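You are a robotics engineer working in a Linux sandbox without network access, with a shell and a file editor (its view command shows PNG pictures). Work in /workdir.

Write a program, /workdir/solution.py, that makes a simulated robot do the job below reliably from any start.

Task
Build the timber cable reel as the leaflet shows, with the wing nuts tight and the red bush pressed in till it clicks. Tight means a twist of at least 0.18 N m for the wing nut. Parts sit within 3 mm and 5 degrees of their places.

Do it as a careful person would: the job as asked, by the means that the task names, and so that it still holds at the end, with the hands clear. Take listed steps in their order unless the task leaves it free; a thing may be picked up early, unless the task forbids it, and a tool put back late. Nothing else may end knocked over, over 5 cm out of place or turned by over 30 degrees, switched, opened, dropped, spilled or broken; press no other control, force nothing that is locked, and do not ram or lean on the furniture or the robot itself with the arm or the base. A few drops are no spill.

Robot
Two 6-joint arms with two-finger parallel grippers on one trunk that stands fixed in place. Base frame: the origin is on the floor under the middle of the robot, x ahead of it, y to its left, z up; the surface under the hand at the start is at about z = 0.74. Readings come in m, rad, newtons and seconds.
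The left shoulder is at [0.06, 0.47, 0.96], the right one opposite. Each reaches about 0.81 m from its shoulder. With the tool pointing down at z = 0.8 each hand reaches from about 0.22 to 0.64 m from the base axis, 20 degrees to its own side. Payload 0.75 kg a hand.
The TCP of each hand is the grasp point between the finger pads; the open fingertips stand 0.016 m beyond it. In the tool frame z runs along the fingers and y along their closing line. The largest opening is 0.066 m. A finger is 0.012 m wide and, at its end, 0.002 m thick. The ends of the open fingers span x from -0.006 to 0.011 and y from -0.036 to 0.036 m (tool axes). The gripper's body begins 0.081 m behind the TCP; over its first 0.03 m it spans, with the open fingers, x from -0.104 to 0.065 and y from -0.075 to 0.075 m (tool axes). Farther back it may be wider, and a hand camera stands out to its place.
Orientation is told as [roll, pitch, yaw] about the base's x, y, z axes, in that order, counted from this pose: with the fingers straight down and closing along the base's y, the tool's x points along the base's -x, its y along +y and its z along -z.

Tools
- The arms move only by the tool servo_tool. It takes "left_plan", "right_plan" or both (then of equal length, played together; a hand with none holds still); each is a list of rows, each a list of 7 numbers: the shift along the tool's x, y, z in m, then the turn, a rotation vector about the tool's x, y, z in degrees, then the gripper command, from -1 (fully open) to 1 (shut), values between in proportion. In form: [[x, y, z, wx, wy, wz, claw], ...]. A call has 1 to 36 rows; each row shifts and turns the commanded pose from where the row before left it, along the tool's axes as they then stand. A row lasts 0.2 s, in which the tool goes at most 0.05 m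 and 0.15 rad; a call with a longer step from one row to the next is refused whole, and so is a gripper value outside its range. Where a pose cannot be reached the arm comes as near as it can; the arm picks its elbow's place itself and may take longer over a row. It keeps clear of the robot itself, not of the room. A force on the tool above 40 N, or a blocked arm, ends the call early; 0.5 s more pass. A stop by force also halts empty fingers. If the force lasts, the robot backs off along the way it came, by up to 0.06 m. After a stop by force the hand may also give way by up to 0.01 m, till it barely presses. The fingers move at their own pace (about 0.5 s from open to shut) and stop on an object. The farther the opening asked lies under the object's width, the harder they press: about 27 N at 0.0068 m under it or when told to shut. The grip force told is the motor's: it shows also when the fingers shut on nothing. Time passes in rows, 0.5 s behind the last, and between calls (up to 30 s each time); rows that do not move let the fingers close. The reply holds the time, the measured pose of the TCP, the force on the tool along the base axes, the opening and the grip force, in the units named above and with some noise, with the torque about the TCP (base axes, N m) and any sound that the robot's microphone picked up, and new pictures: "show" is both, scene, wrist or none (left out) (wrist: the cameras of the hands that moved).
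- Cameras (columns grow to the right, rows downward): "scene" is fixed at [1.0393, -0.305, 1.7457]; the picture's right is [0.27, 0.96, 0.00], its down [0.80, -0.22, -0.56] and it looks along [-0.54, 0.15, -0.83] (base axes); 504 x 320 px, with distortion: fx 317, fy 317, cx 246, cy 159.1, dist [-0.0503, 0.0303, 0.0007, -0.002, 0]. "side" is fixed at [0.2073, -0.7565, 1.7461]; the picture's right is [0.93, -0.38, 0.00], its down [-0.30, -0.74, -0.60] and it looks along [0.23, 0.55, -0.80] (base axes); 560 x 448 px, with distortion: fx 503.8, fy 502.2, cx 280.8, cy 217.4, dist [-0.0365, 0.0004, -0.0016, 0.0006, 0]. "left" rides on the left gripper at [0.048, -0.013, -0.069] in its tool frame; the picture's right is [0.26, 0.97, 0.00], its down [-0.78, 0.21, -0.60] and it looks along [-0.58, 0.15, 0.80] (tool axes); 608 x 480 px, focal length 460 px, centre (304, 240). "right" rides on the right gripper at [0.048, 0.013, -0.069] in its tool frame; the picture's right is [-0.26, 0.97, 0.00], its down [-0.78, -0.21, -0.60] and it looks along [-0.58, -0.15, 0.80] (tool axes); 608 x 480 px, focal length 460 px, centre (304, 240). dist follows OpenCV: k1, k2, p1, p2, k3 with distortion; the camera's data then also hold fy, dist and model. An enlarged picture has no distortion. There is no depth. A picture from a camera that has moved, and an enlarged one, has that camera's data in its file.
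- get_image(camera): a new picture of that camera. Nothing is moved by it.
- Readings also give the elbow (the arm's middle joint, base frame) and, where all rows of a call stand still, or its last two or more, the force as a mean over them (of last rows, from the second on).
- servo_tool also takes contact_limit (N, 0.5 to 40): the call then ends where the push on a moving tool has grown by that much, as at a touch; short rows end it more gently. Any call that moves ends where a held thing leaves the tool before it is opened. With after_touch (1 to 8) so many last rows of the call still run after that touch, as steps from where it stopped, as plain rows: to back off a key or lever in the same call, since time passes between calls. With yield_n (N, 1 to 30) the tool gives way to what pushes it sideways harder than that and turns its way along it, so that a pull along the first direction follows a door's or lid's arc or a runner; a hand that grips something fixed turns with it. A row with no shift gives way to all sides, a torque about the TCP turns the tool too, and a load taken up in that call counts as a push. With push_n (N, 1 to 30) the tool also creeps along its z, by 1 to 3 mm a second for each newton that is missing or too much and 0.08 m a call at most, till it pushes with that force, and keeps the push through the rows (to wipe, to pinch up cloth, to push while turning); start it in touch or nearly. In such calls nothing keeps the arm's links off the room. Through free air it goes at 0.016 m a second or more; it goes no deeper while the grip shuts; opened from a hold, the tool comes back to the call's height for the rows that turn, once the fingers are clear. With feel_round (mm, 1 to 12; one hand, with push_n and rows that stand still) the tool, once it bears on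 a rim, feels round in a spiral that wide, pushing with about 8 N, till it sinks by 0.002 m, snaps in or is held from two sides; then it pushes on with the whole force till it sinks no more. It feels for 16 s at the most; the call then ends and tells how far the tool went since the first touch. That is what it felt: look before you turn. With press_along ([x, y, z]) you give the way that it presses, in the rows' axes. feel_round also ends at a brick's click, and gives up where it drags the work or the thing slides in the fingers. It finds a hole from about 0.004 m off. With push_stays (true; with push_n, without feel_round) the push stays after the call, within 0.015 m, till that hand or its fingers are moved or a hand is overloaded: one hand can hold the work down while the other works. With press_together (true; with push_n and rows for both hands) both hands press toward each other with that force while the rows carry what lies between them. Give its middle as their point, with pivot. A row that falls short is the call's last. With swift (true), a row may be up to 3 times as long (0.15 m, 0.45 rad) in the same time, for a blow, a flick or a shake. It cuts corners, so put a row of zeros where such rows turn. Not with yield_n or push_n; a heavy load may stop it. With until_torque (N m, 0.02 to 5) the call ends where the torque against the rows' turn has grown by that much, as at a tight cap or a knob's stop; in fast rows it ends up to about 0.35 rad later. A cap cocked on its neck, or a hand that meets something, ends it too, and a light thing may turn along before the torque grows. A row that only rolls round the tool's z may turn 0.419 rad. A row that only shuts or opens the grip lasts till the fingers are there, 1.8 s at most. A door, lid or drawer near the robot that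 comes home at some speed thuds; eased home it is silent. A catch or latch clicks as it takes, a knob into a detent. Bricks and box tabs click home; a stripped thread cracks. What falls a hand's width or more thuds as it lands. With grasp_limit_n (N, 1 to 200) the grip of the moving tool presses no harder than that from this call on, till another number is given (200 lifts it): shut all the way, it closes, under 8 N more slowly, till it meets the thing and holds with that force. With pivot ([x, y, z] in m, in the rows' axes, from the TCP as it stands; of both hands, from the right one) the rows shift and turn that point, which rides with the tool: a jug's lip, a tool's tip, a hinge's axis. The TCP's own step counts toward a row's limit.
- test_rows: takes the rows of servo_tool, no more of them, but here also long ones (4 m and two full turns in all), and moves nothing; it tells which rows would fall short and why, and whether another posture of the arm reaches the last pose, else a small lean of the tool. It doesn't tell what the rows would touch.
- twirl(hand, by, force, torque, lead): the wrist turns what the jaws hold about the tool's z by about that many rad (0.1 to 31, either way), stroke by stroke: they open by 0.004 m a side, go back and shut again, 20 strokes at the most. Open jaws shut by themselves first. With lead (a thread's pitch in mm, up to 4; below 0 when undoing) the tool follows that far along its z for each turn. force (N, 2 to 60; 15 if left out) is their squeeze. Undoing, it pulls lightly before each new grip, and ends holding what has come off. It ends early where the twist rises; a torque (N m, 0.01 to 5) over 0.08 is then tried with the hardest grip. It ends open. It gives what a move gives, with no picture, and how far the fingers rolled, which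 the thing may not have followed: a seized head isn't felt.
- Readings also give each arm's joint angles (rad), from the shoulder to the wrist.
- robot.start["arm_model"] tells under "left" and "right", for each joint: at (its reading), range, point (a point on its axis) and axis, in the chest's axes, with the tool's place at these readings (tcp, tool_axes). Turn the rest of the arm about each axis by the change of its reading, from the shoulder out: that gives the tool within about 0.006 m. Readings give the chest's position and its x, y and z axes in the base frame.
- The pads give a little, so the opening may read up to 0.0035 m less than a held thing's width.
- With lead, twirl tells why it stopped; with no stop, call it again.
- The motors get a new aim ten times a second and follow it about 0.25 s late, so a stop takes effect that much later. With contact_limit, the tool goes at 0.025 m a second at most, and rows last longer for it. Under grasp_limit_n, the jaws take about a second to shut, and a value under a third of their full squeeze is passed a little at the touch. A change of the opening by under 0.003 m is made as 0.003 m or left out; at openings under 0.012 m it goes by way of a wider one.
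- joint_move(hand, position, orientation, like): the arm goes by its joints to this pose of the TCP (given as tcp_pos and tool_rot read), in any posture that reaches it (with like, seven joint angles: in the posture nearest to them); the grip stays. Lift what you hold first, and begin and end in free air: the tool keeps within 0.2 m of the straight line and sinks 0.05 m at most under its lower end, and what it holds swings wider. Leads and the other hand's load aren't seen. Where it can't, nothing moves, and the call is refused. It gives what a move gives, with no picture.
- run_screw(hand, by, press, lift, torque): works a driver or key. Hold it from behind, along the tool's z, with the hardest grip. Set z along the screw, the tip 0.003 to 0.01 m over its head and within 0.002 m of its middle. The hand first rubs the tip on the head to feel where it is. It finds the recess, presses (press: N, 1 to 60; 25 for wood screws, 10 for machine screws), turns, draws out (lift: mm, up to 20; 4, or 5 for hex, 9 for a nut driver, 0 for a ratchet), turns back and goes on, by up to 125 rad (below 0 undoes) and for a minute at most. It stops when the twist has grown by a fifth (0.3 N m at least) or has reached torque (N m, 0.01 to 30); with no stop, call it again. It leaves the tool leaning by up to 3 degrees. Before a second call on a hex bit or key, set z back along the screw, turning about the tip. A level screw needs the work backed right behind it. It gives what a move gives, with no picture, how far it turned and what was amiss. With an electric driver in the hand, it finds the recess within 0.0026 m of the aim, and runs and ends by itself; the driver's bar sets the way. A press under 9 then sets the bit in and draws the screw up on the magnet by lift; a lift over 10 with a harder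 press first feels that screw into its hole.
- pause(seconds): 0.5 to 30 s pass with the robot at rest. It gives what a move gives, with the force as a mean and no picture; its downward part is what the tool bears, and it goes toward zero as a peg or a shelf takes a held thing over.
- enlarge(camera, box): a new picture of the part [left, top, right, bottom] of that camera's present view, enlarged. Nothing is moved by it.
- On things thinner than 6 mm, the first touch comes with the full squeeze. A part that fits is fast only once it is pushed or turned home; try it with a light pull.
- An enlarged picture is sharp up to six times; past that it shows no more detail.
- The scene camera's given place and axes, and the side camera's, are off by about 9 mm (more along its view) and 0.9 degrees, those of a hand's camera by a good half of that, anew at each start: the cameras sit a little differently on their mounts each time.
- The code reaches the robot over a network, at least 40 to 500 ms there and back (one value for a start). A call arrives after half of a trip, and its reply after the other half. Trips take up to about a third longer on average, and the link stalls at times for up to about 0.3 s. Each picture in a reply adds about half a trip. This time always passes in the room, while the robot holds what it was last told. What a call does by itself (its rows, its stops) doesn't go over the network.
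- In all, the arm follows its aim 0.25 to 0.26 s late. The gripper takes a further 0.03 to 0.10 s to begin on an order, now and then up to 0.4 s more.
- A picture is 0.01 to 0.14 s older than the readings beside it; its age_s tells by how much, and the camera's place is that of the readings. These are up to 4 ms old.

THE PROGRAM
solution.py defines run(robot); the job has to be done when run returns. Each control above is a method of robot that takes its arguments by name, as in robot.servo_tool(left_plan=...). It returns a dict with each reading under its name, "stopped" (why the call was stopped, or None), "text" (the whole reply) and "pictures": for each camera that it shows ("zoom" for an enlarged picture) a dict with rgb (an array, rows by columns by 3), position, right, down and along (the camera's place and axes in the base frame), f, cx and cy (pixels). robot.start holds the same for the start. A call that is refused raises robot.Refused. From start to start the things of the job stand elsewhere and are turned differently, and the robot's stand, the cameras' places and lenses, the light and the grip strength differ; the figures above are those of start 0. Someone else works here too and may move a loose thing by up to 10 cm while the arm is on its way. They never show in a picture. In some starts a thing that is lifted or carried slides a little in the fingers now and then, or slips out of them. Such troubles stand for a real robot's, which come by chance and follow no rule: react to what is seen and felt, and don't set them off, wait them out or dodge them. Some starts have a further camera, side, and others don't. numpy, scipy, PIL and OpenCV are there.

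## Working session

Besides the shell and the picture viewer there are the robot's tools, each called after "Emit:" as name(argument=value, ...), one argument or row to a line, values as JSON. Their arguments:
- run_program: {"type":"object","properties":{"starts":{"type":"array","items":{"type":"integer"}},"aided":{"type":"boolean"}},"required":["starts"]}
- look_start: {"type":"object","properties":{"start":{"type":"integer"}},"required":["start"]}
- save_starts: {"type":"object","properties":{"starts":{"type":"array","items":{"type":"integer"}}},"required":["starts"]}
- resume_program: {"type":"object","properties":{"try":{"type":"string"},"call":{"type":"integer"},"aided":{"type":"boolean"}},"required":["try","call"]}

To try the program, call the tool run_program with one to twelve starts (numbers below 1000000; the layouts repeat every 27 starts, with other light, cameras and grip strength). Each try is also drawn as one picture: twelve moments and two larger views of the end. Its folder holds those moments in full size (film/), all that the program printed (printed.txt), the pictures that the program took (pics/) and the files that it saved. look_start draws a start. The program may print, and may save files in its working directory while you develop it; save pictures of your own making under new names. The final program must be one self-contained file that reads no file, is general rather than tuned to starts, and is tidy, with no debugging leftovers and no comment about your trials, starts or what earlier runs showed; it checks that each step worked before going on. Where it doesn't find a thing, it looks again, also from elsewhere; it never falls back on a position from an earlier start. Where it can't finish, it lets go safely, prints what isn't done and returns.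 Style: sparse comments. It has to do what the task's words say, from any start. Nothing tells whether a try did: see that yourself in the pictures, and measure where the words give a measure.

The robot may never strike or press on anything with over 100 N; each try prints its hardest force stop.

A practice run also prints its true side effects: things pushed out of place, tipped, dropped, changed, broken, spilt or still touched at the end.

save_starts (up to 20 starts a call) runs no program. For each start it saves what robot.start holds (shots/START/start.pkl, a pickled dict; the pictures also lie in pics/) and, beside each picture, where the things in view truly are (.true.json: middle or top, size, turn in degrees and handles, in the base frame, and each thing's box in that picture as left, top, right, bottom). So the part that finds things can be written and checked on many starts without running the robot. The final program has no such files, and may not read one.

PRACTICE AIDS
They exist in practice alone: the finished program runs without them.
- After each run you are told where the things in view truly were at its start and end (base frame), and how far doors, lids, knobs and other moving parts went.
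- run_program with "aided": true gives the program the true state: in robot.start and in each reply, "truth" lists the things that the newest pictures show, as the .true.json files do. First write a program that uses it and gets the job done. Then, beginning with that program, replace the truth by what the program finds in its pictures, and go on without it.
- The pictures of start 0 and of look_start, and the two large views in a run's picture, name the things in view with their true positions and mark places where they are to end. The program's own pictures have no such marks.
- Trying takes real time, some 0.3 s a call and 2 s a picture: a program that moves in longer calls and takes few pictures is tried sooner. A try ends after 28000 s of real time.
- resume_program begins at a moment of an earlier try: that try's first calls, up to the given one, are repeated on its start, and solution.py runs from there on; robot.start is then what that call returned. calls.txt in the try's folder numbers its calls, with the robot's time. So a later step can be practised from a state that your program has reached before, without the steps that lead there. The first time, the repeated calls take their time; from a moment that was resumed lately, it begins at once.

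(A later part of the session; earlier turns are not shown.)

```bash
cd /workdir; cat src/c_vision.py src/d_parts.py
```

```text
# ---------------------------------------------------------------- seeing

class Shape:
    """A part as edge samples, round sides and convex solids, in its own frame."""

    def __init__(self, step):
        self.step, self.points, self.along = step, np.zeros((0, 3)), np.zeros((0, 3))
        self.facing, self.rounds, self.solids, self.hulls = np.zeros((0, 3)), [], [], []

    def add(self, points, along, facing=None):
        """With facing (outward, upward), the samples show only from that side."""
        self.points, self.along = np.vstack([self.points, points]), np.vstack([self.along, along])
        self.facing = np.vstack([self.facing, facing[0] * np.cross(along, Z) + facing[1] * Z if facing else 0 * along])
        return self

    def line(self, a, b, step=None, facing=None):
        a, b = np.array(a, float), np.array(b, float)
        n = int(norm(b - a) / (step or self.step)) + 1
        return self.add(a + (b - a) * ((np.arange(n) + 0.5) / n)[:, None], np.tile(unit(b - a), (n, 1)), facing)

    def loop(self, corners, step=None, facing=None):
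        for a, b in zip(corners, np.roll(corners, -1, 0)):
            self.line(a, b, step, facing)
        return self

    def ring(self, r, z, centre=(0, 0, 0), step=None, facing=None):
        points = polygon(r, z, max(10, int(2 * np.pi * r / (step or self.step))))
        return self.add(points + centre, unit(np.cross(Z, points)), facing)

    def solid(self, corners):
        planes = np.unique(np.round(ConvexHull(corners).equations, 7), axis=0)
        middle = np.mean(corners, axis=0)
        self.solids.append((planes, middle, np.linalg.norm(corners - middle, axis=1).max()))
        return self.bulk(corners)

    def bulk(self, corners):
        """A convex piece that is in the hand's way but hides no edges."""
        self.hulls.append(np.asarray(corners))
        return self

    def drum(self, r, low, high, centre=(0, 0, 0), sides=True):
        if sides:
            self.rounds.append((r, low, high, np.array(centre, float)))
        return self.solid(cylinder(r, low, high) + centre)

    def edges(self, eye):
        """The samples that the part itself does not hide from eye."""
        front = ((eye - self.points) * self.facing).sum(1) >= 0
        points, along = [self.points[front]], [self.along[front]]
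        for r, low, high, centre in self.rounds:
            span = norm((eye - centre)[:2])
            if span > 1.2 * r:
                n = int((high - low) / self.step) + 2
                heights = np.outer(low + (high - low) * (np.arange(n) + 0.5) / n, Z)
                for side in (-1, 1):
                    points.append(centre + r * heading(bearing(eye - centre) + side * np.arccos(r / span)) + heights)
                    along.append(np.tile(Z, (n, 1)))
        points, along = np.vstack(points), np.vstack(along)
        seen = ~self.hides(eye, points, -0.15 * MM)
        return points[seen], along[seen]

    def hides(self, eye, points, margin):
        hidden, rays = np.zeros(len(points), bool), points - eye
        directions = unit(rays)
        for planes, middle, radius in self.solids:
            near = np.flatnonzero((directions @ (middle - eye)) ** 2 > norm(middle - eye) ** 2 - (radius + 0.003) ** 2)
            if len(near):
                slope = rays[near] @ planes[:, :3].T + 1e-12
                t = (margin - planes[:, 3] - planes[:, :3] @ eye) / slope
                enter, leave = np.where(slope < 0, t, 0).max(1), np.where(slope > 0, t, 1).min(1)
                hidden[near] |= enter < np.minimum(leave, 1)
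        return hidden


def polygon(r, z, n, phase=0.0):
    a = phase + np.arange(n) * 2 * np.pi / n
    return np.stack([r * np.cos(a), r * np.sin(a), np.full(n, z)], 1)


def cylinder(r, low, high):
    return np.vstack([polygon(r, z, 24 if r < 0.05 else 48) for z in (low, high)])


def box(xs, ys, zs):
    return np.array([(x, y, z) for x in xs for y in ys for z in zs]) * MM


def sample(image, uv):
    flat_uv = np.asarray(uv, np.float32).reshape(-1, 2)
    n = len(flat_uv)
    grid = np.vstack([flat_uv, np.zeros((1024 - n % 1024, 2), np.float32)]).reshape(-1, 1024, 2)
    values = cv2.remap(image, grid, None, cv2.INTER_LINEAR, borderMode=cv2.BORDER_REPLICATE)
    return values.reshape((-1,) + image.shape[2:])[:n].reshape(np.shape(uv)[:-1] + image.shape[2:])


def blur(image, sigma):
    return cv2.GaussianBlur(image.astype(np.float32), (0, 0), sigma)


class View:
    """A picture with the pose of its camera."""

    def __init__(self, picture, arm=None):
        self.rgb, self.f, self.arm, self.wide = picture['rgb'], picture['f'], arm, False
        self.centre = np.array([picture['cx'], picture['cy']]) - 0.5
        self.size = np.array(self.rgb.shape[1::-1])
        self.open, self.grains, self.hues = self.inside(), {}, {}
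        if arm is None:
            self.camera = camera_pose(picture)
            K = np.array([[self.f, 0, self.centre[0]], [0, self.f, self.centre[1]], [0, 0, 1]])
            lens = K.copy()
            lens[1, 1] = picture.get('fy', self.f)
            self.rgb = cv2.undistort(self.rgb, lens, np.array(picture.get('dist', np.zeros(5))), None, K)
        else:
            self.q, self.load, self.width = arm.q, arm.load, arm.width
            self.refresh()

    def inside(self):
        return np.pad(np.ones(self.size[::-1] - 6, np.float32), 3)

    def soft(self):
        return blur(np.sqrt(self.rgb.astype(np.float32)), 0.7)

    def shed(self):
        """Frees the memory of what can be worked out again."""
        vars(self).pop('soft', None)
        self.grains, self.hues = {}, {}

    def refresh(self):
        """Places the camera by the arm's newest calibration, and masks the fingers."""
        self.tool = self.arm.true(self.q, self.load)
        self.camera = self.tool @ self.arm.mount()
        mask = np.zeros(self.rgb.shape[:2], np.uint8)
        for corners in fingers(FINGER_SHADE, self.width):
            cv2.fillConvexPoly(mask, cv2.convexHull(self.project(put(self.tool, corners)).astype(np.int32)), 1)
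        self.open = self.inside() * (1 - cv2.dilate(mask, np.ones((self.arm.doubt,) * 2, np.uint8)))

    @property
    def eye(self):
        return at(self.camera)

    def project(self, points):
        p = (points - self.eye) @ self.camera[:3, :3]
        return p[..., :2] / np.maximum(p[..., 2:], 0.004) * self.f + self.centre

    def ray(self, uv):
        d = (np.asarray(uv, float) - self.centre) / self.f
        return np.concatenate([d, np.ones(d.shape[:-1] + (1,))], -1) @ self.camera[:3, :3].T

    def on_level(self, uv, z):
        d = self.ray(uv)
        return self.eye + d * ((z - self.eye[2]) / np.minimum(d[..., 2:], -1e-3))

    def shows(self, points, others=()):
        points = np.asarray(points, float)
        seen = sample(self.open, np.clip(self.project(points), -5, 2000)) > 0.5
        for shape, T in others:
            seen &= ~shape.hides(put(inv(T), self.eye), put(inv(T), points.reshape(-1, 3)), 0.7 * MM).reshape(seen.shape)
        return seen

    def edges(self, shape, T, others=()):
        """The part's edge samples that this picture should show."""
        points, along = shape.edges(put(inv(T), self.eye))
        seen = self.shows(put(T, points), others)
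        return points[seen], along[seen]

    def across(self, points, along):
        uv = self.project(points)
        t = unit(self.project(points + along * 1e-4) - uv)
        return uv, np.stack([t[..., 1], -t[..., 0]], -1)

    def search(self, uv, normals, reach):
        """Offset and strength of the best edge along each normal."""
        step = 0.5 if reach < 8 else 1.0
        offsets = np.arange(-reach - 2 * step, reach + 2.01 * step, step)
        spots = uv[:, None] + offsets[:, None] * normals[:, None]
        side = 1.2 * np.stack([-normals[:, 1], normals[:, 0]], 1)[:, None]
        profile = sample(self.soft, np.stack([spots - side, spots, spots + side])).mean(0)
        g = np.linalg.norm(profile[:, 2:] - profile[:, :-2], axis=2) / (2 * step)
        offsets = offsets[2:-2]
        peaks = (g[:, 1:-1] >= g[:, 2:]) & (g[:, 1:-1] > g[:, :-2])
        score = peaks * np.minimum(g[:, 1:-1], 1.2) * np.exp(-0.5 * (offsets / (0.8 * reach)) ** 2)
        best, rows = score.argmax(1), np.arange(len(uv))
        a, b, c = g[rows, best], g[rows, best + 1], g[rows, best + 2]
        fine = np.clip(0.5 * (a - c) / np.minimum(a - 2 * b + c, -1e-6), -1, 1)
        return offsets[best] + fine * step, b * (score.max(1) > 0)

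    def grain(self, sigma):
        """Edge directions with their angle doubled, strong and faint edges weighing nearly alike."""
        if sigma not in self.grains:
            soft = blur(self.soft, 0.7)
            gx, gy = (cv2.Sobel(soft, cv2.CV_32F, *d, scale=0.125) for d in ((1, 0), (0, 1)))
            field = np.stack([(gx * gx - gy * gy).sum(2), 2 * (gx * gy).sum(2)], -1)
            field *= (self.open / (np.linalg.norm(field, axis=2) + 0.025))[..., None]
            self.grains[sigma] = blur(field, sigma) * max(1.0, sigma / 1.5) ** 0.5
        return self.grains[sigma]

    def scan(self, shape, T, shifts, sigma, others=(), most=150):
        """Summed agreement of the part's edges with the picture at each shift, and their number."""
        points, along = shape.edges(put(inv(T), self.eye))
        points, along = put(T, points), along @ T[:3, :3].T
        keep = np.ones(len(points), bool)
        for other, U in others:
            keep &= ~other.hides(put(inv(U), self.eye), put(inv(U), points), 0.0)
        stride = keep.sum() // most + 1
        points, along = points[keep][::stride], along[keep][::stride]
        if not len(points):
            return np.zeros(len(shifts)), np.zeros(len(shifts))
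        n = self.across(points, along)[1]
        wanted = np.stack([n[:, 0] ** 2 - n[:, 1] ** 2, 2 * n[:, 0] * n[:, 1]], 1)
        uv = np.clip(self.project(points + shifts[:, None]), -5, 2000)
        seen = sample(self.open, uv)
        return ((sample(self.grain(sigma), uv) * wanted).sum(2) * seen).sum(1), seen.sum(1) + 0.15 * len(points)

    def hue(self, name):
        """Where the picture has the colour of wood or of brightly lit wood, or is red or blue."""
        if not self.hues:
            r, g, b = np.moveaxis(blur(self.rgb, 1.0), 2, 0)
            total = r + g + b + 30
            self.hues = {'wood': ((r - b) / total > np.where(r > 215, 0.085, 0.12)) & (g > 0.56 * r) & (g > 1.15 * b),
                         'pale': (r > 160) & (r > 1.15 * b) & (g > 1.14 * b),
                         'red': ((r - g) / total > 0.24) & (g - b < 0.25 * (r - g)),
                         'blue': ((b - r) / total > 0.17) & ((b - g) / total > 0.11)}
        return self.hues[name] * self.open


class Fit:
    """A part's pose found from its edges: T, how many samples were in view and the share that agree."""

    def __init__(self, views, shape, T, spread, reaches=(6, 3, 2), others=(), axes=None, prior=None, pivot=(0, 0, 0),
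                 blunt=1):
        prior = T if prior is None else prior
        about = np.block([[np.eye(3), -skew(prior[:3, :3] @ pivot)], [np.zeros((3, 3)), np.eye(3)]])
        weigh = np.diag(1 / np.array(spread)) @ np.kron(np.eye(2), np.eye(3) if axes is None else axes.T)
        middle, weighed = pose(pivot), weigh @ about
        self.seen, self.share = 0, 0.0
        for reach in reaches:
            pairs = []
            for view in views:
                points, along = view.edges(shape, T, others)
                if len(points):
                    uv, normals = view.across(put(T, points), along @ T[:3, :3].T)
                    offset, strength = view.search(uv, normals, reach)
                    trust = strength ** 4 / (strength ** 4 + 0.2 ** 4)
                    pairs.append((view, points, uv + offset[:, None] * normals, normals, trust))
            if not pairs:
                break
            trust = np.concatenate([pair[4] for pair in pairs])
            for scale in (reach / 2, reach / 4, max(reach / 6, 0.45)):
                J, miss = (np.concatenate(part) for part in zip(*[self.linearise(T, *pair[:4]) for pair in pairs]))
                weights = trust / (1 + (miss / scale) ** 2) ** 2 / max(scale, 0.7 * blunt) ** 2
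                pull = J.T @ (weights * miss) + weighed.T @ weigh @ gap(prior @ middle, T @ middle)
                T = nudge(T, np.linalg.solve(J.T @ (J * weights[:, None]) + weighed.T @ weighed, pull))
            self.seen = len(miss)
            self.share = float(np.mean(trust * (np.abs(miss) < 1.0)))
        self.T = T

    @staticmethod
    def linearise(T, view, points, found, normals):
        points = put(T, points)
        p = (points - view.eye) @ view.camera[:3, :3]
        xy = p[:, :2] / p[:, 2:]
        g = np.c_[normals, -(normals * xy).sum(1)] * (view.f / p[:, 2:]) @ view.camera[:3, :3].T
        return np.c_[g, np.cross(points - at(T), g)], ((found - xy * view.f - view.centre) * normals).sum(1)


def ranged(T, prior, point, eye, spread, axes=np.eye(3)):
    """T slid along the line of sight toward the prior, since size tells the range only roughly."""
    sight, off = unit(put(T, point) - eye), put(T, point) - put(prior, point)
    a, b = sight @ axes / spread, off @ axes / spread
    return moved(T, sight * np.clip(-(a @ b) / (a @ a + (2.2 * MM) ** -2), -4 * MM, 4 * MM))


def square(reach, step):
    side = np.arange(-round(reach / step), round(reach / step) + 1) * step
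    return np.stack(np.broadcast_arrays(side[:, None], side, 0.0), -1).reshape(-1, 3)


def best_pose(views, shape, poses, shifts, sigma, others=()):
    """The score and pose, of all poses under all shifts, whose edges agree best with the pictures."""
    best = -1.0, poses[0]
    for T in poses:
        total, count = np.sum([view.scan(shape, T, shifts, sigma, others) for view in views], axis=0)
        score = total / np.maximum(count, 1)
        if score.max() > best[0]:
            best = float(score.max()), moved(T, shifts[score.argmax()])
    return best


# ---------------------------------------------------------------- the hand

HALF_TIP = 4.8 * MM
KNUCKLE = np.array([(-32, 0, -45), (-32, 11, -45), (21, 3, -45), (21, 28, -45)]) * MM
FINGER = np.vstack([box((-0.85, 8.7), (0, 1.65), (15.7,)), KNUCKLE])
FINGER_SHADE = np.vstack([FINGER, KNUCKLE - Z * 17 * MM])


def fingers(points, width):
    return [(points + Y * width / 2) * (1, side, 1) for side in (-1, 1)]


def skin(corners, step):
    """Points on the faces of a convex body."""
    found = []
    for a, b, c in corners[ConvexHull(corners).simplices]:
        n = int(max(norm(b - a), norm(c - a), norm(c - b)) / step * 1.5) + 1
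        found += [a + (b - a) * i / n + (c - a) * j / n for i in range(n + 1) for j in range(n + 1 - i)]
    found = np.vstack([corners, found])
    return found[np.union1d(np.arange(len(corners)), np.unique(np.round(found / step), axis=0, return_index=True)[1])]


def finger_edges():
    """The outline of the open fingers' ends, as their own camera sees it."""
    shape = Shape(2 * MM)
    ends = np.array([(9, 1.65, 15.7), (15.15, 14.4, -14.3), (-1, 0, 15.7), (-11.15, 2.67, -14.3), (9, 0, 15.7)]) * MM
    for points in fingers(ends, OPENING):
        shape.line(points[0], points[1]).line(points[2], points[3]).line(points[2], points[4], 1 * MM)
    return shape, np.vstack(fingers(ends[[2, 4]], OPENING))


FINGER_EDGES, FINGER_TIPS = finger_edges()
FINGER_SKIN = skin(FINGER, 4 * MM)
PALM_SKIN = np.vstack([skin(piece, 12 * MM) for piece in (
    box((-27, 17), (-75, 75), (-75, -105)), box((38, 64), (-36, 36), (-68, -100)),
    box((-112, -30), (-30, 30), (-96, -145)), cylinder(42 * MM, -0.24, -0.1))])
KNUCKLE_SKIN = skin(box((-28, 21), (0, 24), (-45, -75)), 10 * MM)


class Grasp:
    """The tool's pose on a part, with the pads on contact and the fingertips bite beyond it.

    In a sure hold the opening reads no more than give under the width."""

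    def __init__(self, contact, closing, pointing, width, bite, room=6 * MM, cost=0.0, aside=0.0, give=4.7 * MM):
        R = np.stack([np.cross(closing, pointing), closing, pointing], 1)
        self.T = pose(contact - R @ (PAD + aside, 0, TIP - bite), R)
        self.contact, self.width, self.cost, self.give = np.asarray(contact, float), width, cost, give
        self.opening = min(width + 2 * room, OPENING)
        self.tilt = float(np.arccos(np.clip(-pointing[2], -1, 1)))


def low_grasp(contact, closing, down, tilt, width, depth, **more):
    """A leaning grasp whose lowest fingertip corner is that deep under the contact."""
    s, c, off = abs(np.sin(tilt)), np.cos(tilt), HALF_TIP * max(1 - abs(tilt) / 0.7, 0)
    return Grasp(contact, closing, rot(closing * tilt) @ down, width, depth * c - off * s,
                 aside=np.sign(tilt) * (off * c + depth * s - HALF_TIP), **more)


def fan(closings, tilts):
    """Closing and pointing directions, leaning from straight down about the closing line."""
    return [(n, rot(n * tilt * DEG) @ -Z, tilt * DEG) for n in closings for tilt in tilts]


AROUND = [heading(a) for a in np.arange(0, 360, 30) * DEG]


# ---------------------------------------------------------------- the parts (origins at their feet)

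PLY, FLOOR, ROD_TOP = 16 * MM, 7 * MM, 126 * MM
DECK = 114 * MM
RIM_RADIUS = 120.25 * MM
THREAD, PITCH, SPIGOT = 6.7 * MM, 1.25 * MM, 7.5 * MM
RODS = polygon(56 * MM, 0, 4, np.pi / 4)


class Rest:
    """A way to lie on a flat top, with the outline seen from above at that level."""

    def __init__(self, T, level, outlines, span=0, step=15, play=None, rocks=((0, 0, 0),)):
        self.T, self.level, self.yaws = T, level, np.arange(0, span or 1, step) * DEG
        self.play, self.rocks = np.array(play or ((-12, -6, 0, 6, 12) if span else (0,))) * DEG, np.array(rocks) * DEG
        self.extent = float(np.linalg.norm(outlines[0][:, :2], axis=1).max())
        self.outline = Shape(max(1.2 * MM, self.extent / 30))
        for corners in outlines:
            self.outline.loop(corners * (1, 1, 0))


class Kind:
    def __init__(self, name, count, shape, colour, weight, rests, grasps, is_round=False, close_up=None):
        self.name, self.count, self.shape, self.colour, self.weight = name, count, shape, colour, weight
        self.rests, self.grasps, self.is_round, self.close_up = rests, grasps, is_round, close_up or shape
        corners = np.vstack(shape.hulls)
        self.middle = (corners.min(0) + corners.max(0)) / 2
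        self.radius = float(np.linalg.norm(corners - self.middle, axis=1).max())
        self.skin = np.vstack([skin(hull, max(8 * MM, self.radius / 6)) for hull in shape.hulls])


def annulus(outer, inner):
    return [polygon(outer, 0, 24), polygon(inner, 0, 16)[::-1]]


def oblong(length, width):
    return [np.array([(1, 1, 0), (-1, 1, 0), (-1, -1, 0), (1, -1, 0)]) * (length, width, 0) / 2]


def octagon(apothem, z):
    return polygon(apothem / np.cos(np.pi / 8), z, 8)


def rod_end(shape, rod, low, top):
    return shape.ring(2.8 * MM, top, rod, 1.2 * MM).drum(3.9 * MM, low, top - 3 * MM, rod).bulk(
        cylinder(4 * MM, low, top) + rod)


def lower_flange():
    shape = Shape(7 * MM).ring(RIM_RADIUS, PLY, step=4 * MM).ring(83.3 * MM, PLY).loop(octagon(61.9 * MM, PLY))
    shape.ring(81.4 * MM, 13.8 * MM, facing=(-1, 0.7)).ring(81.4 * MM, FLOOR, facing=(-1, -0.15))
    shape.loop(octagon(63.8 * MM, 13.8 * MM), facing=(1, 0.7)).loop(octagon(63.8 * MM, FLOOR), facing=(1, -0.15))
    shape.ring(14.5 * MM, PLY, step=4 * MM).ring(10.4 * MM, FLOOR, step=4 * MM, facing=(-1, 0))
    for rod in RODS:
        rod_end(shape, rod, 99 * MM, ROD_TOP).drum(3.9 * MM, PLY, 99 * MM, rod, sides=False)
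    return shape.bulk(cylinder(RIM_RADIUS, 0, PLY))


def upper_flange():
    shape = Shape(3 * MM).ring(RIM_RADIUS, PLY, step=5 * MM).ring(RIM_RADIUS, 0.3 * MM, step=8 * MM, facing=(1, -0.1))
    shape.ring(20 * MM, 31.6 * MM).ring(13.25 * MM, 31.6 * MM).ring(20 * MM, PLY, facing=(1, -0.1))
    arrow = np.array([(-24, 99.8), (8, 99.8), (8, 105), (26, 97), (8, 89), (8, 94.2), (-24, 94.2)])
    for k, rod in enumerate(RODS):
        shape.ring(4.6 * MM, PLY, rod, 1.5 * MM)
        shape.loop(put(flat(0, 0, PLY, k * np.pi / 2), np.c_[arrow, np.zeros(7)] * MM), 6 * MM)
    shape.drum(20 * MM, PLY, 31.6 * MM).drum(RIM_RADIUS, 0, PLY, sides=False)
    grasps = [Grasp(Z * 25 * MM, n, a, 40 * MM, 6.5 * MM - 5 * MM * abs(tilt), 9 * MM)
              for n, a, tilt in fan(AROUND, (0, -15, 15, 30))]
    rest = Rest(np.eye(4), PLY, [polygon(RIM_RADIUS, 0, 48)], play=range(-45, 45, 3))
    return Kind('upper flange', 1, shape, 'wood', 3.5, [rest], grasps)


def tube():
    length = 114 * MM
    shape = Shape(5 * MM).drum(12.9 * MM, 0, length).ring(12.9 * MM, 0.7 * MM, step=3 * MM, facing=(1, -0.1))
    for z, up in ((length, 1), (0, -1)):
        shape.ring(12.2 * MM, z, step=2 * MM, facing=(0, up)).ring(10.4 * MM, z, step=2 * MM, facing=(0, up))
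    rests = [Rest(np.eye(4), length, [polygon(10 * MM, 0, 24)[::-1]]),
             Rest(pose((-length / 2, 0, 13 * MM), rot(Y * np.pi / 2)), 13 * MM, oblong(length, 24 * MM), 180, 5)]
    grasps = [Grasp(Z * (length - 12 * MM), n, a, 26 * MM, 8 * MM, 8 * MM)
              for n, a, _ in fan(AROUND, (0, -15, 15, -30, 30, -45, 45, -60, 60, -75, 75))]
    return Kind('tube', 1, shape, 'steel', 1.0, rests, grasps, True)


def stave_profile(inset, z):
    a = np.linspace(-1, 1, 9) * np.arcsin((30.4 * MM - 1.2 * inset) / (81.5 * MM - inset))
    back = [heading(b) * (81.5 * MM - inset) - X * 73.05 * MM for b in a]
    face = [np.array([inset - 8.45 * MM, side * (26.05 * MM - 0.67 * inset), 0]) for side in (1, -1)]
    return np.array(back + face) + Z * z


def stave():
    """Its x points out of the reel, through the rounded back."""
    top, shoulder, foot = stave_profile(0.65 * MM, 0.1), stave_profile(0, 98.4 * MM), stave_profile(0, 1.2 * MM)
    shape = Shape(4 * MM).loop(top, 2.5 * MM, (-1, -0.45)).loop(shoulder, 2.5 * MM, (1, 0.45))
    close_up = Shape(2 * MM).loop(top, 1.5 * MM).loop(shoulder, 1.2 * MM, (1, 0.45))
    for version in (shape, close_up):
        version.loop(foot, facing=(1, 0)).solid(np.vstack([top, shoulder, stave_profile(0, 0)]))
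        for k in (0, 8, 9, 10):
            version.line(foot[k], shoulder[k])
    rests = [Rest(np.eye(4), 99 * MM, [shoulder], 360, 10)]
    for side, level, width in ((-1, 10.5 * MM, 60 * MM), (1, 16 * MM, 52 * MM)):
        T = pose((-side * 0.05, 0, 8.1 * MM), rot(Y * side * np.pi / 2))
        rests.append(Rest(T, level, oblong(0.1, width), 180, 5))
    # Leaning forward, the hand's camera sees the stave's foot.
    grasps = [Grasp(Z * 89 * MM, n, a, 16.2 * MM, 7 * MM, cost=1.2 * (tilt <= 0))
              for n, a, tilt in fan((X, -X), range(-75, 76, 15))]
    grasps += [Grasp((2 * MM, 0, 80 * MM), n, a, 59.7 * MM, 3 * MM, cost=1.5)
               for n, a, tilt in fan((Y, -Y), range(-90, 91, 15)) if abs(tilt) > 0.7]
    return Kind('stave', 8, shape, 'wood', 0.4, rests, grasps, close_up=close_up)


def washer():
    shape = Shape(1.5 * MM).ring(11.7 * MM, 4 * MM).ring(5.15 * MM, 4 * MM).drum(12 * MM, 0, 4 * MM, sides=False)
    shape.ring(12 * MM, 0.3 * MM, step=3 * MM, facing=(1, -0.1))
    grasps = [low_grasp(Z * 2 * MM, n, -Z, tilt, 24 * MM, 2 * MM, give=2.9 * MM)
              for n, _, tilt in fan(AROUND, (0, -15, 15, -30, 30, 40))]
    return Kind('washer', 4, shape, 'steel', 0.1, [Rest(np.eye(4), 4 * MM, annulus(11.7 * MM, 5.15 * MM))], grasps, True)


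def wing_nut():
    """Its x runs along the wings."""
    wing = np.array([(7.7, 2.7), (14, 7), (17, 14), (16, 20), (12.4, 21), (5.8, 10)]) * MM
    shape = Shape(1.6 * MM).ring(7.9 * MM, 0.5 * MM).ring(7.9 * MM, 9.5 * MM).drum(7.9 * MM, 0, 10 * MM)
    shape.ring(5.1 * MM, 10 * MM, facing=(0, 1)).ring(5.1 * MM, 0, facing=(0, -1))
    for side in (-1, 1):
        faces = [np.c_[side * wing[:, 0], np.full(6, y), wing[:, 1]] for y in (-1.75 * MM, 1.75 * MM)]
        shape.solid(np.vstack(faces))
        for face in faces:
            for a, b in zip(face, face[1:]):
                shape.line(a, b)
    half = np.c_[np.vstack([(7.9 * MM, 0), wing]) - (0, 10.5 * MM), np.zeros(7)]
    lying = pose((0, -10.5 * MM, 8 * MM), rot(-X * np.pi / 2))
    rests = [Rest(np.eye(4), 10 * MM, annulus(7.7 * MM, 5.1 * MM), 180, play=range(-90, 90, 6)),
             Rest(lying, 10 * MM, [np.vstack([half, half[::-1] * (-1, 1, 1)])], 360, 15,
                  rocks=[Z * roll for roll in range(-20, 21, 10)] + [X * -30])]
    grasps = [Grasp(Z * 14.5 * MM, n, a, 34 * MM, bite * MM, 5 * MM, cost, give=2 * MM)
              for bite, cost in ((4.5, 0), (1.5, 1)) for n, a, _ in fan((X, -X), range(-135, 136, 15))]
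    # A lying nut that is hard to get at is taken by the barrel's ends, or slantwise.
    holds = [((0, -4.5, 5), Z, 10, 3.5, 1.5)]
    for hand in (-1, 1):
        holds += [((4 * hand, 0, 10), unit(Z + 1.11 * hand * X), 31, 4, 1.8), ((0, -4, 5), unit(Z + 1.5 * hand * X), 17.5, 2.5, 3)]
    grasps += [low_grasp(np.array(contact) * MM, side * n, Y, tilt * DEG, width * MM, depth * MM, room=5 * MM, cost=cost)
               for contact, n, width, depth, cost in holds for side in (-1, 1) for tilt in range(-45, 46, 15)]
    grasps += [Grasp(Z * 6 * MM, n, -Z, 16 * MM, 4 * MM, aside=-2 * MM) for n in (Y, -Y)]
    return Kind('wing nut', 4, shape, 'steel', 0.1, rests, grasps)


def bush():
    top = 14.5 * MM
    shape = Shape(2.5 * MM).ring(19.2 * MM, top).ring(10 * MM, top, facing=(0, 1)).drum(19.2 * MM, 7.5 * MM, top)
    shape.ring(19.2 * MM, 7.5 * MM, facing=(1, -0.1)).drum(12.8 * MM, 0, 7.5 * MM, sides=False)
    grasps = [Grasp(Z * 11.5 * MM, n, a, 38.4 * MM, 3 * MM, 7 * MM) for n, a, _ in fan(AROUND, (0, -15, 15, -30, 30, 45))]
    return Kind('bush', 1, shape, 'red', 0.1, [Rest(np.eye(4), top, annulus(19.2 * MM, 10 * MM))], grasps, True)


RIM = Shape(5 * MM).ring(RIM_RADIUS, PLY)
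OUTLINE = Shape(5 * MM).ring(RIM_RADIUS, PLY, facing=(-1, 0)).ring(RIM_RADIUS, 0.5 * MM, facing=(1, 0))
LOWER = lower_flange()
KINDS = TUBE, STAVE, UPPER, WASHER, NUT, BUSH = tube(), stave(), upper_flange(), washer(), wing_nut(), bush()
SMALL = WASHER, NUT, BUSH
BY_BARREL = NUT.grasps[-2:]
ON_COLLAR = [Grasp(Z * 14.5 * MM, n, -Z, 27 * MM, 0, 0) for n in AROUND]
BY_WINGS = Grasp(Z * 14.5 * MM, X, -Z, 34 * MM, 6.5 * MM, 5 * MM, aside=-PAD)
```

```bash
cd /workdir; cat src/e_calib.py src/f_site.py
```

```text
# ---------------------------------------------------------------- calibration

ERROR_SPREAD = np.r_[np.full(6, 0.035), 3.5 * MM, 3.5 * MM, 9 * MM, np.full(3, 0.008), 0.002, 0.004, 0.006, 0.006]
LOOSE = [0.05, 0.05, 0.02, 0.06, 0.06, 0.1]


def in_wood(view):
    """The view with only the wood showing."""
    plain = copy.copy(view)
    plain.soft, plain.grains = np.repeat(3 * blur(view.hue('wood'), 1.5)[..., None], 3, 2), {}
    return plain


def rough_lower(view, T, reach):
    """The lower flange from a guess within reach, by a camera whose pose is not trusted."""
    plain = in_wood(view)
    T = best_pose([plain], OUTLINE, [T], square(reach, 5 * MM), 5)[1]
    T = Fit([plain], OUTLINE, T, [0.05, 0.05, 0.015, 0.04, 0.04, 0.01], (20, 10, 5)).T
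    T = Fit([view], RIM, T, LOOSE, (5, 3, 2)).T
    turns = [best_pose([view], LOWER, [T @ flat(0, 0, 0, a)], np.zeros((1, 3)), 3) for a in np.arange(-45, 45, 2) * DEG]
    U = max(turns, key=first)[1]
    starts = [(U @ flat(0, 0, 0, a), reaches) for a in (0, -0.04, 0.04) for reaches in ((3, 2, 2), (10, 6, 4, 2.5, 2))]
    return max((Fit([view], LOWER, U, LOOSE, reaches) for U, reaches in starts), key=lambda fit: fit.share)


class Calibration:
    """Works out the errors of both arms' readings from their sightings of the lower flange."""

    def __init__(self, arms, flange):
        self.arms, self.flange, self.sightings, self.tips = arms, flange, {}, {}

    def add(self, view, T):
        if not self.sightings:
            self.flange = flat(T[0, 3], T[1, 3], BENCH, yaw_of(T))
        self.sightings[view] = inv(view.camera) @ T

    def add_fingers(self, views):
        """Notes in which directions the camera has its own open fingertips."""
        view, arm = copy.copy(views[0]), views[0].arm
        view.soft, view.grains = np.median([view.soft for view in views[:9]], axis=0), {}
        view.camera, view.open, axes = arm.lens, view.inside(), arm.lens[:3, :3]
        ranges = [pose(axes[:, 2] * d * MM) for d in range(-30, 31, 3)]
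        T = best_pose([view], FINGER_EDGES, ranges, square(13 * MM, 0.7 * MM) @ axes.T, 3)[1]
        fit = Fit([view], FINGER_EDGES, T, ERROR_SPREAD[6:12], (8, 5, 3, 2), axes=axes, prior=np.eye(4), pivot=view.eye)
        log('  fingers', round(fit.share, 2), fit.seen, at(inv(arm.lens) @ inv(fit.T) @ arm.lens) * 1e3)
        if fit.share > 0.7:
            self.tips[arm] = unit(put(inv(arm.lens) @ fit.T, FINGER_TIPS))

    def misses(self, arms):
        out = []
        for view, seen in self.sightings.items():
            if view.arm in arms:
                T = view.arm.true(view.q, view.load) @ view.arm.mount() @ seen
                d = gap(T @ flat(0, 0, PLY), self.flange @ flat(0, 0, PLY))
                d[5] = wrap(d[5], np.pi / 4)
                out.append(d / np.array([0.4 * MM, 0.4 * MM, 0.5 * MM, 0.004, 0.004, 0.005]))
        return np.array(out)

    def solve(self):
        """Only both arms together tell how each is turned about its base."""
        arms = [arm for arm in self.arms if any(view.arm is arm for view in self.sightings)]

        def residuals(p):
            for k, arm in enumerate(arms):
                arm.error = p[3 + 16 * k:19 + 16 * k].copy()
            self.flange = flat(p[0], p[1], BENCH, p[2])
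            tips = [(unit(put(inv(arm.mount()), FINGER_TIPS)) - self.tips[arm]).ravel() / 0.002 for arm in self.tips]
            return np.concatenate(tips + [arm.error / ERROR_SPREAD for arm in arms] + [self.misses(arms).ravel()])

        start = np.concatenate([self.flange[:2, 3], [yaw_of(self.flange)]] + [arm.error for arm in arms])
        scale = np.concatenate([np.full(3, 0.01)] + [ERROR_SPREAD] * len(arms))
        if arms:
            residuals(least_squares(residuals, start, x_scale=scale, loss='soft_l1', f_scale=3, ftol=1e-4, max_nfev=20).x)

    def revise(self, views):
        """Fits the flange anew in each picture, beginning where all of them together put it."""
        for view in views:
            view.refresh()
        trials = [[Fit([view], LOWER, self.flange @ flat(0, 0, 0, turn), LOOSE, (5, 3, 2, 2)) for view in views]
                  for turn in (0, np.pi / 4)]
        turned = int(np.argmax([sum(fit.share for fit in fits) for fits in trials]))
        self.flange = self.flange @ flat(0, 0, 0, turned * np.pi / 4)
        for view, fit in zip(views, trials[turned]):
            self.sightings.pop(view, None)
            view.shed()
            if fit.share > 0.68 and fit.seen > 150:
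                self.sightings[view] = inv(view.camera) @ fit.T

    def stations(self, arm, room, count, seed):
        """Postures to see the flange from that together tell most about the arm's errors."""
        rng, found, target = np.random.default_rng(seed), [], at(self.flange) + Z * 0.03
        for _ in range(4000):
            R = rot(np.r_[rng.normal(size=2) * 0.45, 0]) @ downward(rng.uniform(-np.pi, np.pi))
            T = arm.viewpoint(target, R, rng.uniform(0.27, 0.42), 130)
            steep = unit(at(T @ arm.lens) - target)[2] > 0.68 and R[2, 2] < -0.6
            q = arm.solve(T, 0.08) if steep and T[2, 3] > 0.97 and 0.24 < T[0, 3] < 0.56 else None
            if len(found) == 70:
                break
            if q is not None and room.cost(T, OPENING) == 0:
                _, axes, points = arm.chain(q)
                found.append((q, np.vstack([np.cross(axes, target - points).T / MM, axes.T / 0.008])))
        known, chosen = np.diag(np.r_[np.full(6, 0.035), 0.03, 0.03, 1e-4, 1e-3, 1e-3, 0.1] ** -2.0), []
        for _ in range(min(count, len(found))):
            gains = [np.c_[J, np.diag([1 / MM] * 3 + [125] * 3)] for _, J in found]
            best = int(np.argmax([np.linalg.slogdet(known + J.T @ J)[1] for J in gains]))
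            known += gains[best].T @ gains[best]
            chosen.append(found.pop(best)[0])
        chosen.sort(key=lambda q: q[5], reverse=bool(arm.q[5] > 0))
        return chosen


# ---------------------------------------------------------------- finding parts

WORK_LOW, WORK_HIGH = np.array([0.14, -0.84]), np.array([0.9, 0.76])


class Part:
    """A loose part and where it was seen."""

    def __init__(self, kind, T, rest, score=1.0):
        self.kind, self.T, self.rest, self.score = kind, T, rest, score
        self.failed, self.hops, self.begun = [], 0, None

    @property
    def middle(self):
        return put(self.T, self.kind.middle)

    @property
    def support(self):
        return (self.T @ inv(self.rest.T))[2, 3]

    def variants(self):
        """Its pose, turned and rocked as far as an outline seen from above leaves open."""
        middle = pose(self.kind.middle)
        rocked = [self.T @ middle @ pose(R=rot(rock)) for rock in self.rest.rocks]
        return [nudge(T, np.r_[np.zeros(5), yaw]) @ inv(middle) for T in rocked for yaw in self.rest.play]

    def seated(self, seen, support):
        """The resting pose on that support which is nearest to a seen pose."""
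        R = seen[:3, :3] @ self.rest.T[:3, :3].T
        T = flat(0, 0, support, np.arctan2(R[1, 0] - R[0, 1], R[0, 0] + R[1, 1])) @ self.rest.T
        return moved(T, (put(seen, self.kind.middle) - put(T, self.kind.middle)) * (1, 1, 0))


def from_above(view, image, low, cell, size, z):
    """The image laid on the level z, with rows along x and columns along y."""
    R, t = view.camera[:3, :3].T, np.r_[low, z] - view.eye
    K = np.array([[view.f, 0, view.centre[0]], [0, view.f, view.centre[1]], [0, 0, 1]])
    H = K @ R @ np.stack([Y * cell, X * cell, t], 1)
    rows, columns = np.ogrid[:size[0], :size[1]]
    ahead = H[2, 0] * columns + H[2, 1] * rows + H[2, 2] > 0.02
    laid = cv2.warpPerspective(image, H, (int(size[1]), int(size[0])), flags=cv2.INTER_LINEAR | cv2.WARP_INVERSE_MAP)
    return laid * (ahead[..., None] if laid.ndim == 3 else ahead)


def outline_matches(view, kind, rest, support, window=None, count=6):
    """Poses at which a top of this outline is brighter than what lies round it."""
    cell, z = np.clip(rest.extent / 16, 1 * MM, 3 * MM), support + rest.level
    reach = 1.25 * (view.eye[2] - z)
    border = view.on_level(np.array([(0, 0), (1, 0), (0, 1), (1, 1)]) * view.size, z)[:, :2]
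    low = np.max([WORK_LOW, view.eye[:2] - reach, border.min(0) - kind.radius] + ([window[0]] if window else []), 0)
    high = np.min([WORK_HIGH, view.eye[:2] + reach, border.max(0) + kind.radius] + ([window[1]] if window else []), 0)
    size = ((high - low) / cell).astype(int)
    if size.min() < 20:
        return []
    bright = np.log(view.rgb.max(2).astype(np.float32) + 12)
    laid = blur(from_above(view, blur(bright, max(0.5, 0.4 * cell * view.f / reach)), low, cell, size, z), 0.7)
    slope = np.stack([cv2.Sobel(laid, cv2.CV_32F, *d, scale=0.125) for d in ((0, 1), (1, 0))], -1)
    shown = cv2.erode(from_above(view, view.open, low, cell, size, z).astype(np.float32), np.ones((3, 3)))
    slope = blur(slope * (shown / (np.linalg.norm(slope, axis=2) + 0.03))[..., None], 0.9)
    half = int(rest.extent / cell) + 2
    scores = []
    for yaw in rest.yaws:
        R = rot(Z * yaw)
        kernel = np.zeros((2 * half + 1, 2 * half + 1, 2), np.float32)
        spots = np.round((rest.outline.points @ R.T)[:, :2] / cell).astype(int) + half
        np.add.at(kernel, tuple(spots.T), (np.cross(Z, rest.outline.along) @ R.T)[:, :2] / len(spots))
        scores.append(sum(cv2.filter2D(slope[..., k], -1, kernel[..., k], borderType=cv2.BORDER_CONSTANT) for k in (0, 1)))
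    best = np.max(scores, axis=0)
    peaks = np.argwhere((best > 0.33) & (best == cv2.dilate(best, np.ones((half + 1,) * 2))))
    peaks = sorted(map(tuple, peaks), key=lambda peak: -best[peak])[:count]
    return [(flat(*(low + np.array(peak) * cell), support, rest.yaws[np.argmax([s[peak] for s in scores])]) @ rest.T,
             float(best[peak])) for peak in peaks]


def wooden_discs(view):
    """Middles of the flanges without a blue hub, for a camera whose pose is only roughly known."""
    cell = 8 * MM
    size = ((WORK_HIGH - WORK_LOW) / cell).astype(int)
    wood, blue, shown = (from_above(view, blur(mask, 1.5), WORK_LOW, cell, size, BENCH + PLY).astype(np.float32)
                         for mask in (view.hue('wood'), view.hue('blue'), view.open))
    radii = np.hypot(*np.ogrid[-20:21, -20:21]) * cell

    def share(mask, zone):
        kernel = (zone / zone.sum()).astype(np.float32)
        return cv2.filter2D(mask, -1, kernel) / np.maximum(cv2.filter2D(shown, -1, kernel), 0.6)

    score = share(wood, radii < 0.112) - share(wood, (radii > 0.13) & (radii < 0.16)) - 10 * share(blue, radii < 0.06)
    peaks = np.argwhere((score > 0.55) & (score == cv2.dilate(score, np.ones((25, 25)))))
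    return [(score[tuple(peak)], flat(*(WORK_LOW + peak * cell), BENCH)) for peak in peaks]


def has_colour(view, kind, rest, T):
    """Whether the top of the part, at that pose, has the colour that it should."""
    top = rest.outline.points + np.cross(Z, rest.outline.along) * min(rest.extent / 9, 3 * MM) + Z * rest.level
    points = put(T @ inv(rest.T), top)
    uv = view.project(points[view.shows(points)])
    if len(uv) < 0.5 * len(points):
        return False
    if kind is UPPER:
        hub = view.project(put(T, polygon(16.5 * MM, 31 * MM, 20)))
        return sample(view.hue('blue'), hub).mean() > 0.3
    wood, pale, red, blue = (sample(view.hue(name), uv) for name in ('wood', 'pale', 'red', 'blue'))
    return {'wood': np.maximum(wood, pale).mean() > 0.6, 'red': red.mean() > 0.6,
            'steel': (wood + red + blue).mean() < 0.5}[kind.colour]


def find_parts(views, kind, rests, supports, window=None, others=()):
    """The parts of that kind in the pictures, the surest first."""
    found = []
    for view in views:
        for rest, support in itertools.product(rests, supports):
            for T, match in outline_matches(view, kind, rest, support, window, kind.count + 2):
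                if has_colour(view, kind, rest, T):
                    T = best_pose([view], kind.shape, Part(kind, T, rest).variants(), square(2 * MM, 1 * MM), 2, others)[1]
                    fit = Fit([view], kind.shape, T, [4 * MM, 4 * MM, 3 * MM, 0.015, 0.015, 0.1], (5, 3, 2), others)
                    part = Part(kind, fit.T, rest, match * fit.share)
                    part.T = part.seated(fit.T, support)
                    found += [part] * (part.score > 0.3 and fit.seen > 20)
        view.shed()
    parts, apart = [], min(kind.radius, 16 * MM) * 1.1
    for part in sorted(found, key=lambda part: -part.score):
        twin = next((other for other in parts if norm((other.middle - part.middle)[:2]) < apart), None)
        if twin is None:
            parts.append(part)
        elif twin.rest is part.rest and norm(twin.middle - part.middle) < 6 * MM:
            twin.score += 0.15 * part.score
    return sorted(parts, key=lambda part: -part.score)


# ---------------------------------------------------------------- the bench and what stands on it

CELL = 2 * MM
TRUNK_EDGE = np.array([0.189, 0.854])
GRID = np.round((WORK_HIGH - WORK_LOW) / CELL).astype(int)
CELLS = np.stack(np.meshgrid(*(WORK_LOW[k] + np.arange(GRID[k]) * CELL for k in (0, 1)), indexing='ij'), -1)
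RACK_FLOOR, RACK_TOP, BOARD_TOP = 6 * MM, 20 * MM, 8 * MM
RACK = Shape(1).bulk(box((-93, 93), (-111, 111), (0, 6))).bulk(box((-79, 79), (-96, 96), (0, 20)))
BOARD = Shape(1).bulk(box((-24, 81), (-111, 111), (0, 8)))
for across in (-0.09, -0.03, 0.03, 0.09):
    BOARD.bulk(cylinder(7 * MM, 0, 15.5 * MM) + Y * across).bulk(cylinder(3 * MM, 0, 14.5 * MM) + (0.06, across, 0))


def cell_of(points):
    index = np.minimum(np.maximum((np.asarray(points)[..., :2] - WORK_LOW) / CELL + 0.5, 0), GRID - 1).astype(int)
    return index[..., 0], index[..., 1]


def grown(image, radius):
    n = 2 * int(round(radius / CELL)) + 1
    return cv2.dilate(image, cv2.getStructuringElement(cv2.MORPH_ELLIPSE, (n, n)))


def depth_in(mask):
    return cv2.distanceTransform(mask.astype(np.uint8), cv2.DIST_L2, 5) * CELL


def largest(mask):
    count, labels, stats, _ = cv2.connectedComponentsWithStats(mask.astype(np.uint8))
    return labels == 1 + np.argmax(stats[1:, 4]) if count > 1 else mask


def distance_to(point):
    return np.linalg.norm(CELLS - point[:2], axis=2)


def paint(things):
    """The height over the bench of (shape, pose) pairs."""
    heights = np.zeros(GRID, np.float32)
    hulls = [put(T, hull) for shape, T in things for hull in shape.hulls]
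    for hull in sorted(hulls, key=lambda hull: hull[:, 2].max()):
        outline = np.round((hull[:, 1::-1] - WORK_LOW[::-1]) / CELL * 16).astype(np.int32)
        cv2.fillConvexPoly(heights, cv2.convexHull(outline), float(hull[:, 2].max() - BENCH), shift=4)
    return heights


class Bench:
    """Where the bench top was seen, and how high the leaflet stands."""

    def __init__(self):
        self.plain, self.tints = np.zeros(GRID), {}

    def laid(self, view):
        colours = from_above(view, blur(view.rgb, 1.5), WORK_LOW, CELL, GRID, BENCH)
        near = distance_to(view.eye) < 1.3 * (view.eye[2] - BENCH)
        r, g, b = np.moveaxis(np.log(blur(colours, 1.0) + 4), 2, 0)
        return np.stack([g - r, g - b], -1), g, near & (from_above(view, view.open, WORK_LOW, CELL, GRID, BENCH) > 0.99)

    def learn_tint(self, views, flange):
        """The bench's colour for one camera, from round the lower flange."""
        ring = np.abs(distance_to(at(flange)) - 0.145) < 0.012
        samples = np.vstack([tint[ring & shown] for tint, _, shown in map(self.laid, views)])
        counts = [(np.abs(samples - tint).max(1) < 0.03).sum() for tint in samples[::50]]
        self.tints[views[0].arm] = samples[::50][np.argmax(counts)]

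    def add(self, view):
        tint, light, shown = self.laid(view)
        off = np.abs(tint - self.tints[view.arm]).max(2)
        if (shown & (off < 0.05)).sum() > 1500:
            light = light - np.median(light[shown & (off < 0.05)])
            self.plain += shown & (off < 0.06) & (light > -0.55) & (light < 0.35)

    def top(self, footprints):
        """The cells that are bench, given those on which known things stand."""
        known = (self.plain > 0) | (grown(footprints.astype(np.uint8), 10 * MM) > 0)
        return largest(depth_in(depth_in(~known) < 6 * MM) > 10 * MM)

    @staticmethod
    def leaflet(top):
        """The leaflet leans back from the front of the large notch that it hides in the bench top."""
        flanked = (np.cumsum(top, axis=1) > 0) & (np.cumsum(top[:, ::-1], axis=1) > 0)[:, ::-1]
        core = largest(depth_in(~top & flanked & (CELLS[..., 0] > 0.4)) > 30 * MM).astype(np.uint8)
        if core.any():
            cv2.fillConvexPoly(core, cv2.convexHull(cv2.findNonZero(core)), 1)
        notch = (grown(core, 28 * MM) > 0) | (grown(core, 46 * MM) > 0) & ~top
        return np.minimum(np.cumsum(np.cumsum(notch, axis=0) > 0, axis=0) * CELL * 3.5, 0.34).astype(np.float32) * (notch | ~top)


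class Room:
    """The room that a hand has above a map of heights."""

    def __init__(self, heights):
        self.layers = {margin: grown(heights, margin * MM) + BENCH for margin in (2, 6, 10, 20)}

    def over(self, points, margin):
        return float((points[:, 2] - self.layers[margin][cell_of(points)]).min())

    def cost(self, T, opening):
        """How tight it is for the hand at T; infinite where it would touch."""
        tips, body = hand_at(T, opening)
        if self.over(tips, 2) < -0.4 * MM or self.over(body, 6) < 3 * MM:
            return np.inf
        return (0.8 * (self.over(tips, 6) < -0.4 * MM) + 0.2 * (self.over(tips, 10) < -0.4 * MM)
                + 0.6 * (self.over(body, 10) < 8 * MM) + 0.2 * (self.over(body, 20) < 14 * MM))


def meets_trunk(T, opening, margin=0.0):
    return T[0, 3] < 0.46 and (np.vstack(hand_at(T, opening))[:, ::2] < TRUNK_EDGE + margin).all(1).any()


def hand_at(T, opening):
    return (put(T, np.vstack(fingers(FINGER_SKIN, opening))),
            put(T, np.vstack([PALM_SKIN] + fingers(KNUCKLE_SKIN, opening))))
```

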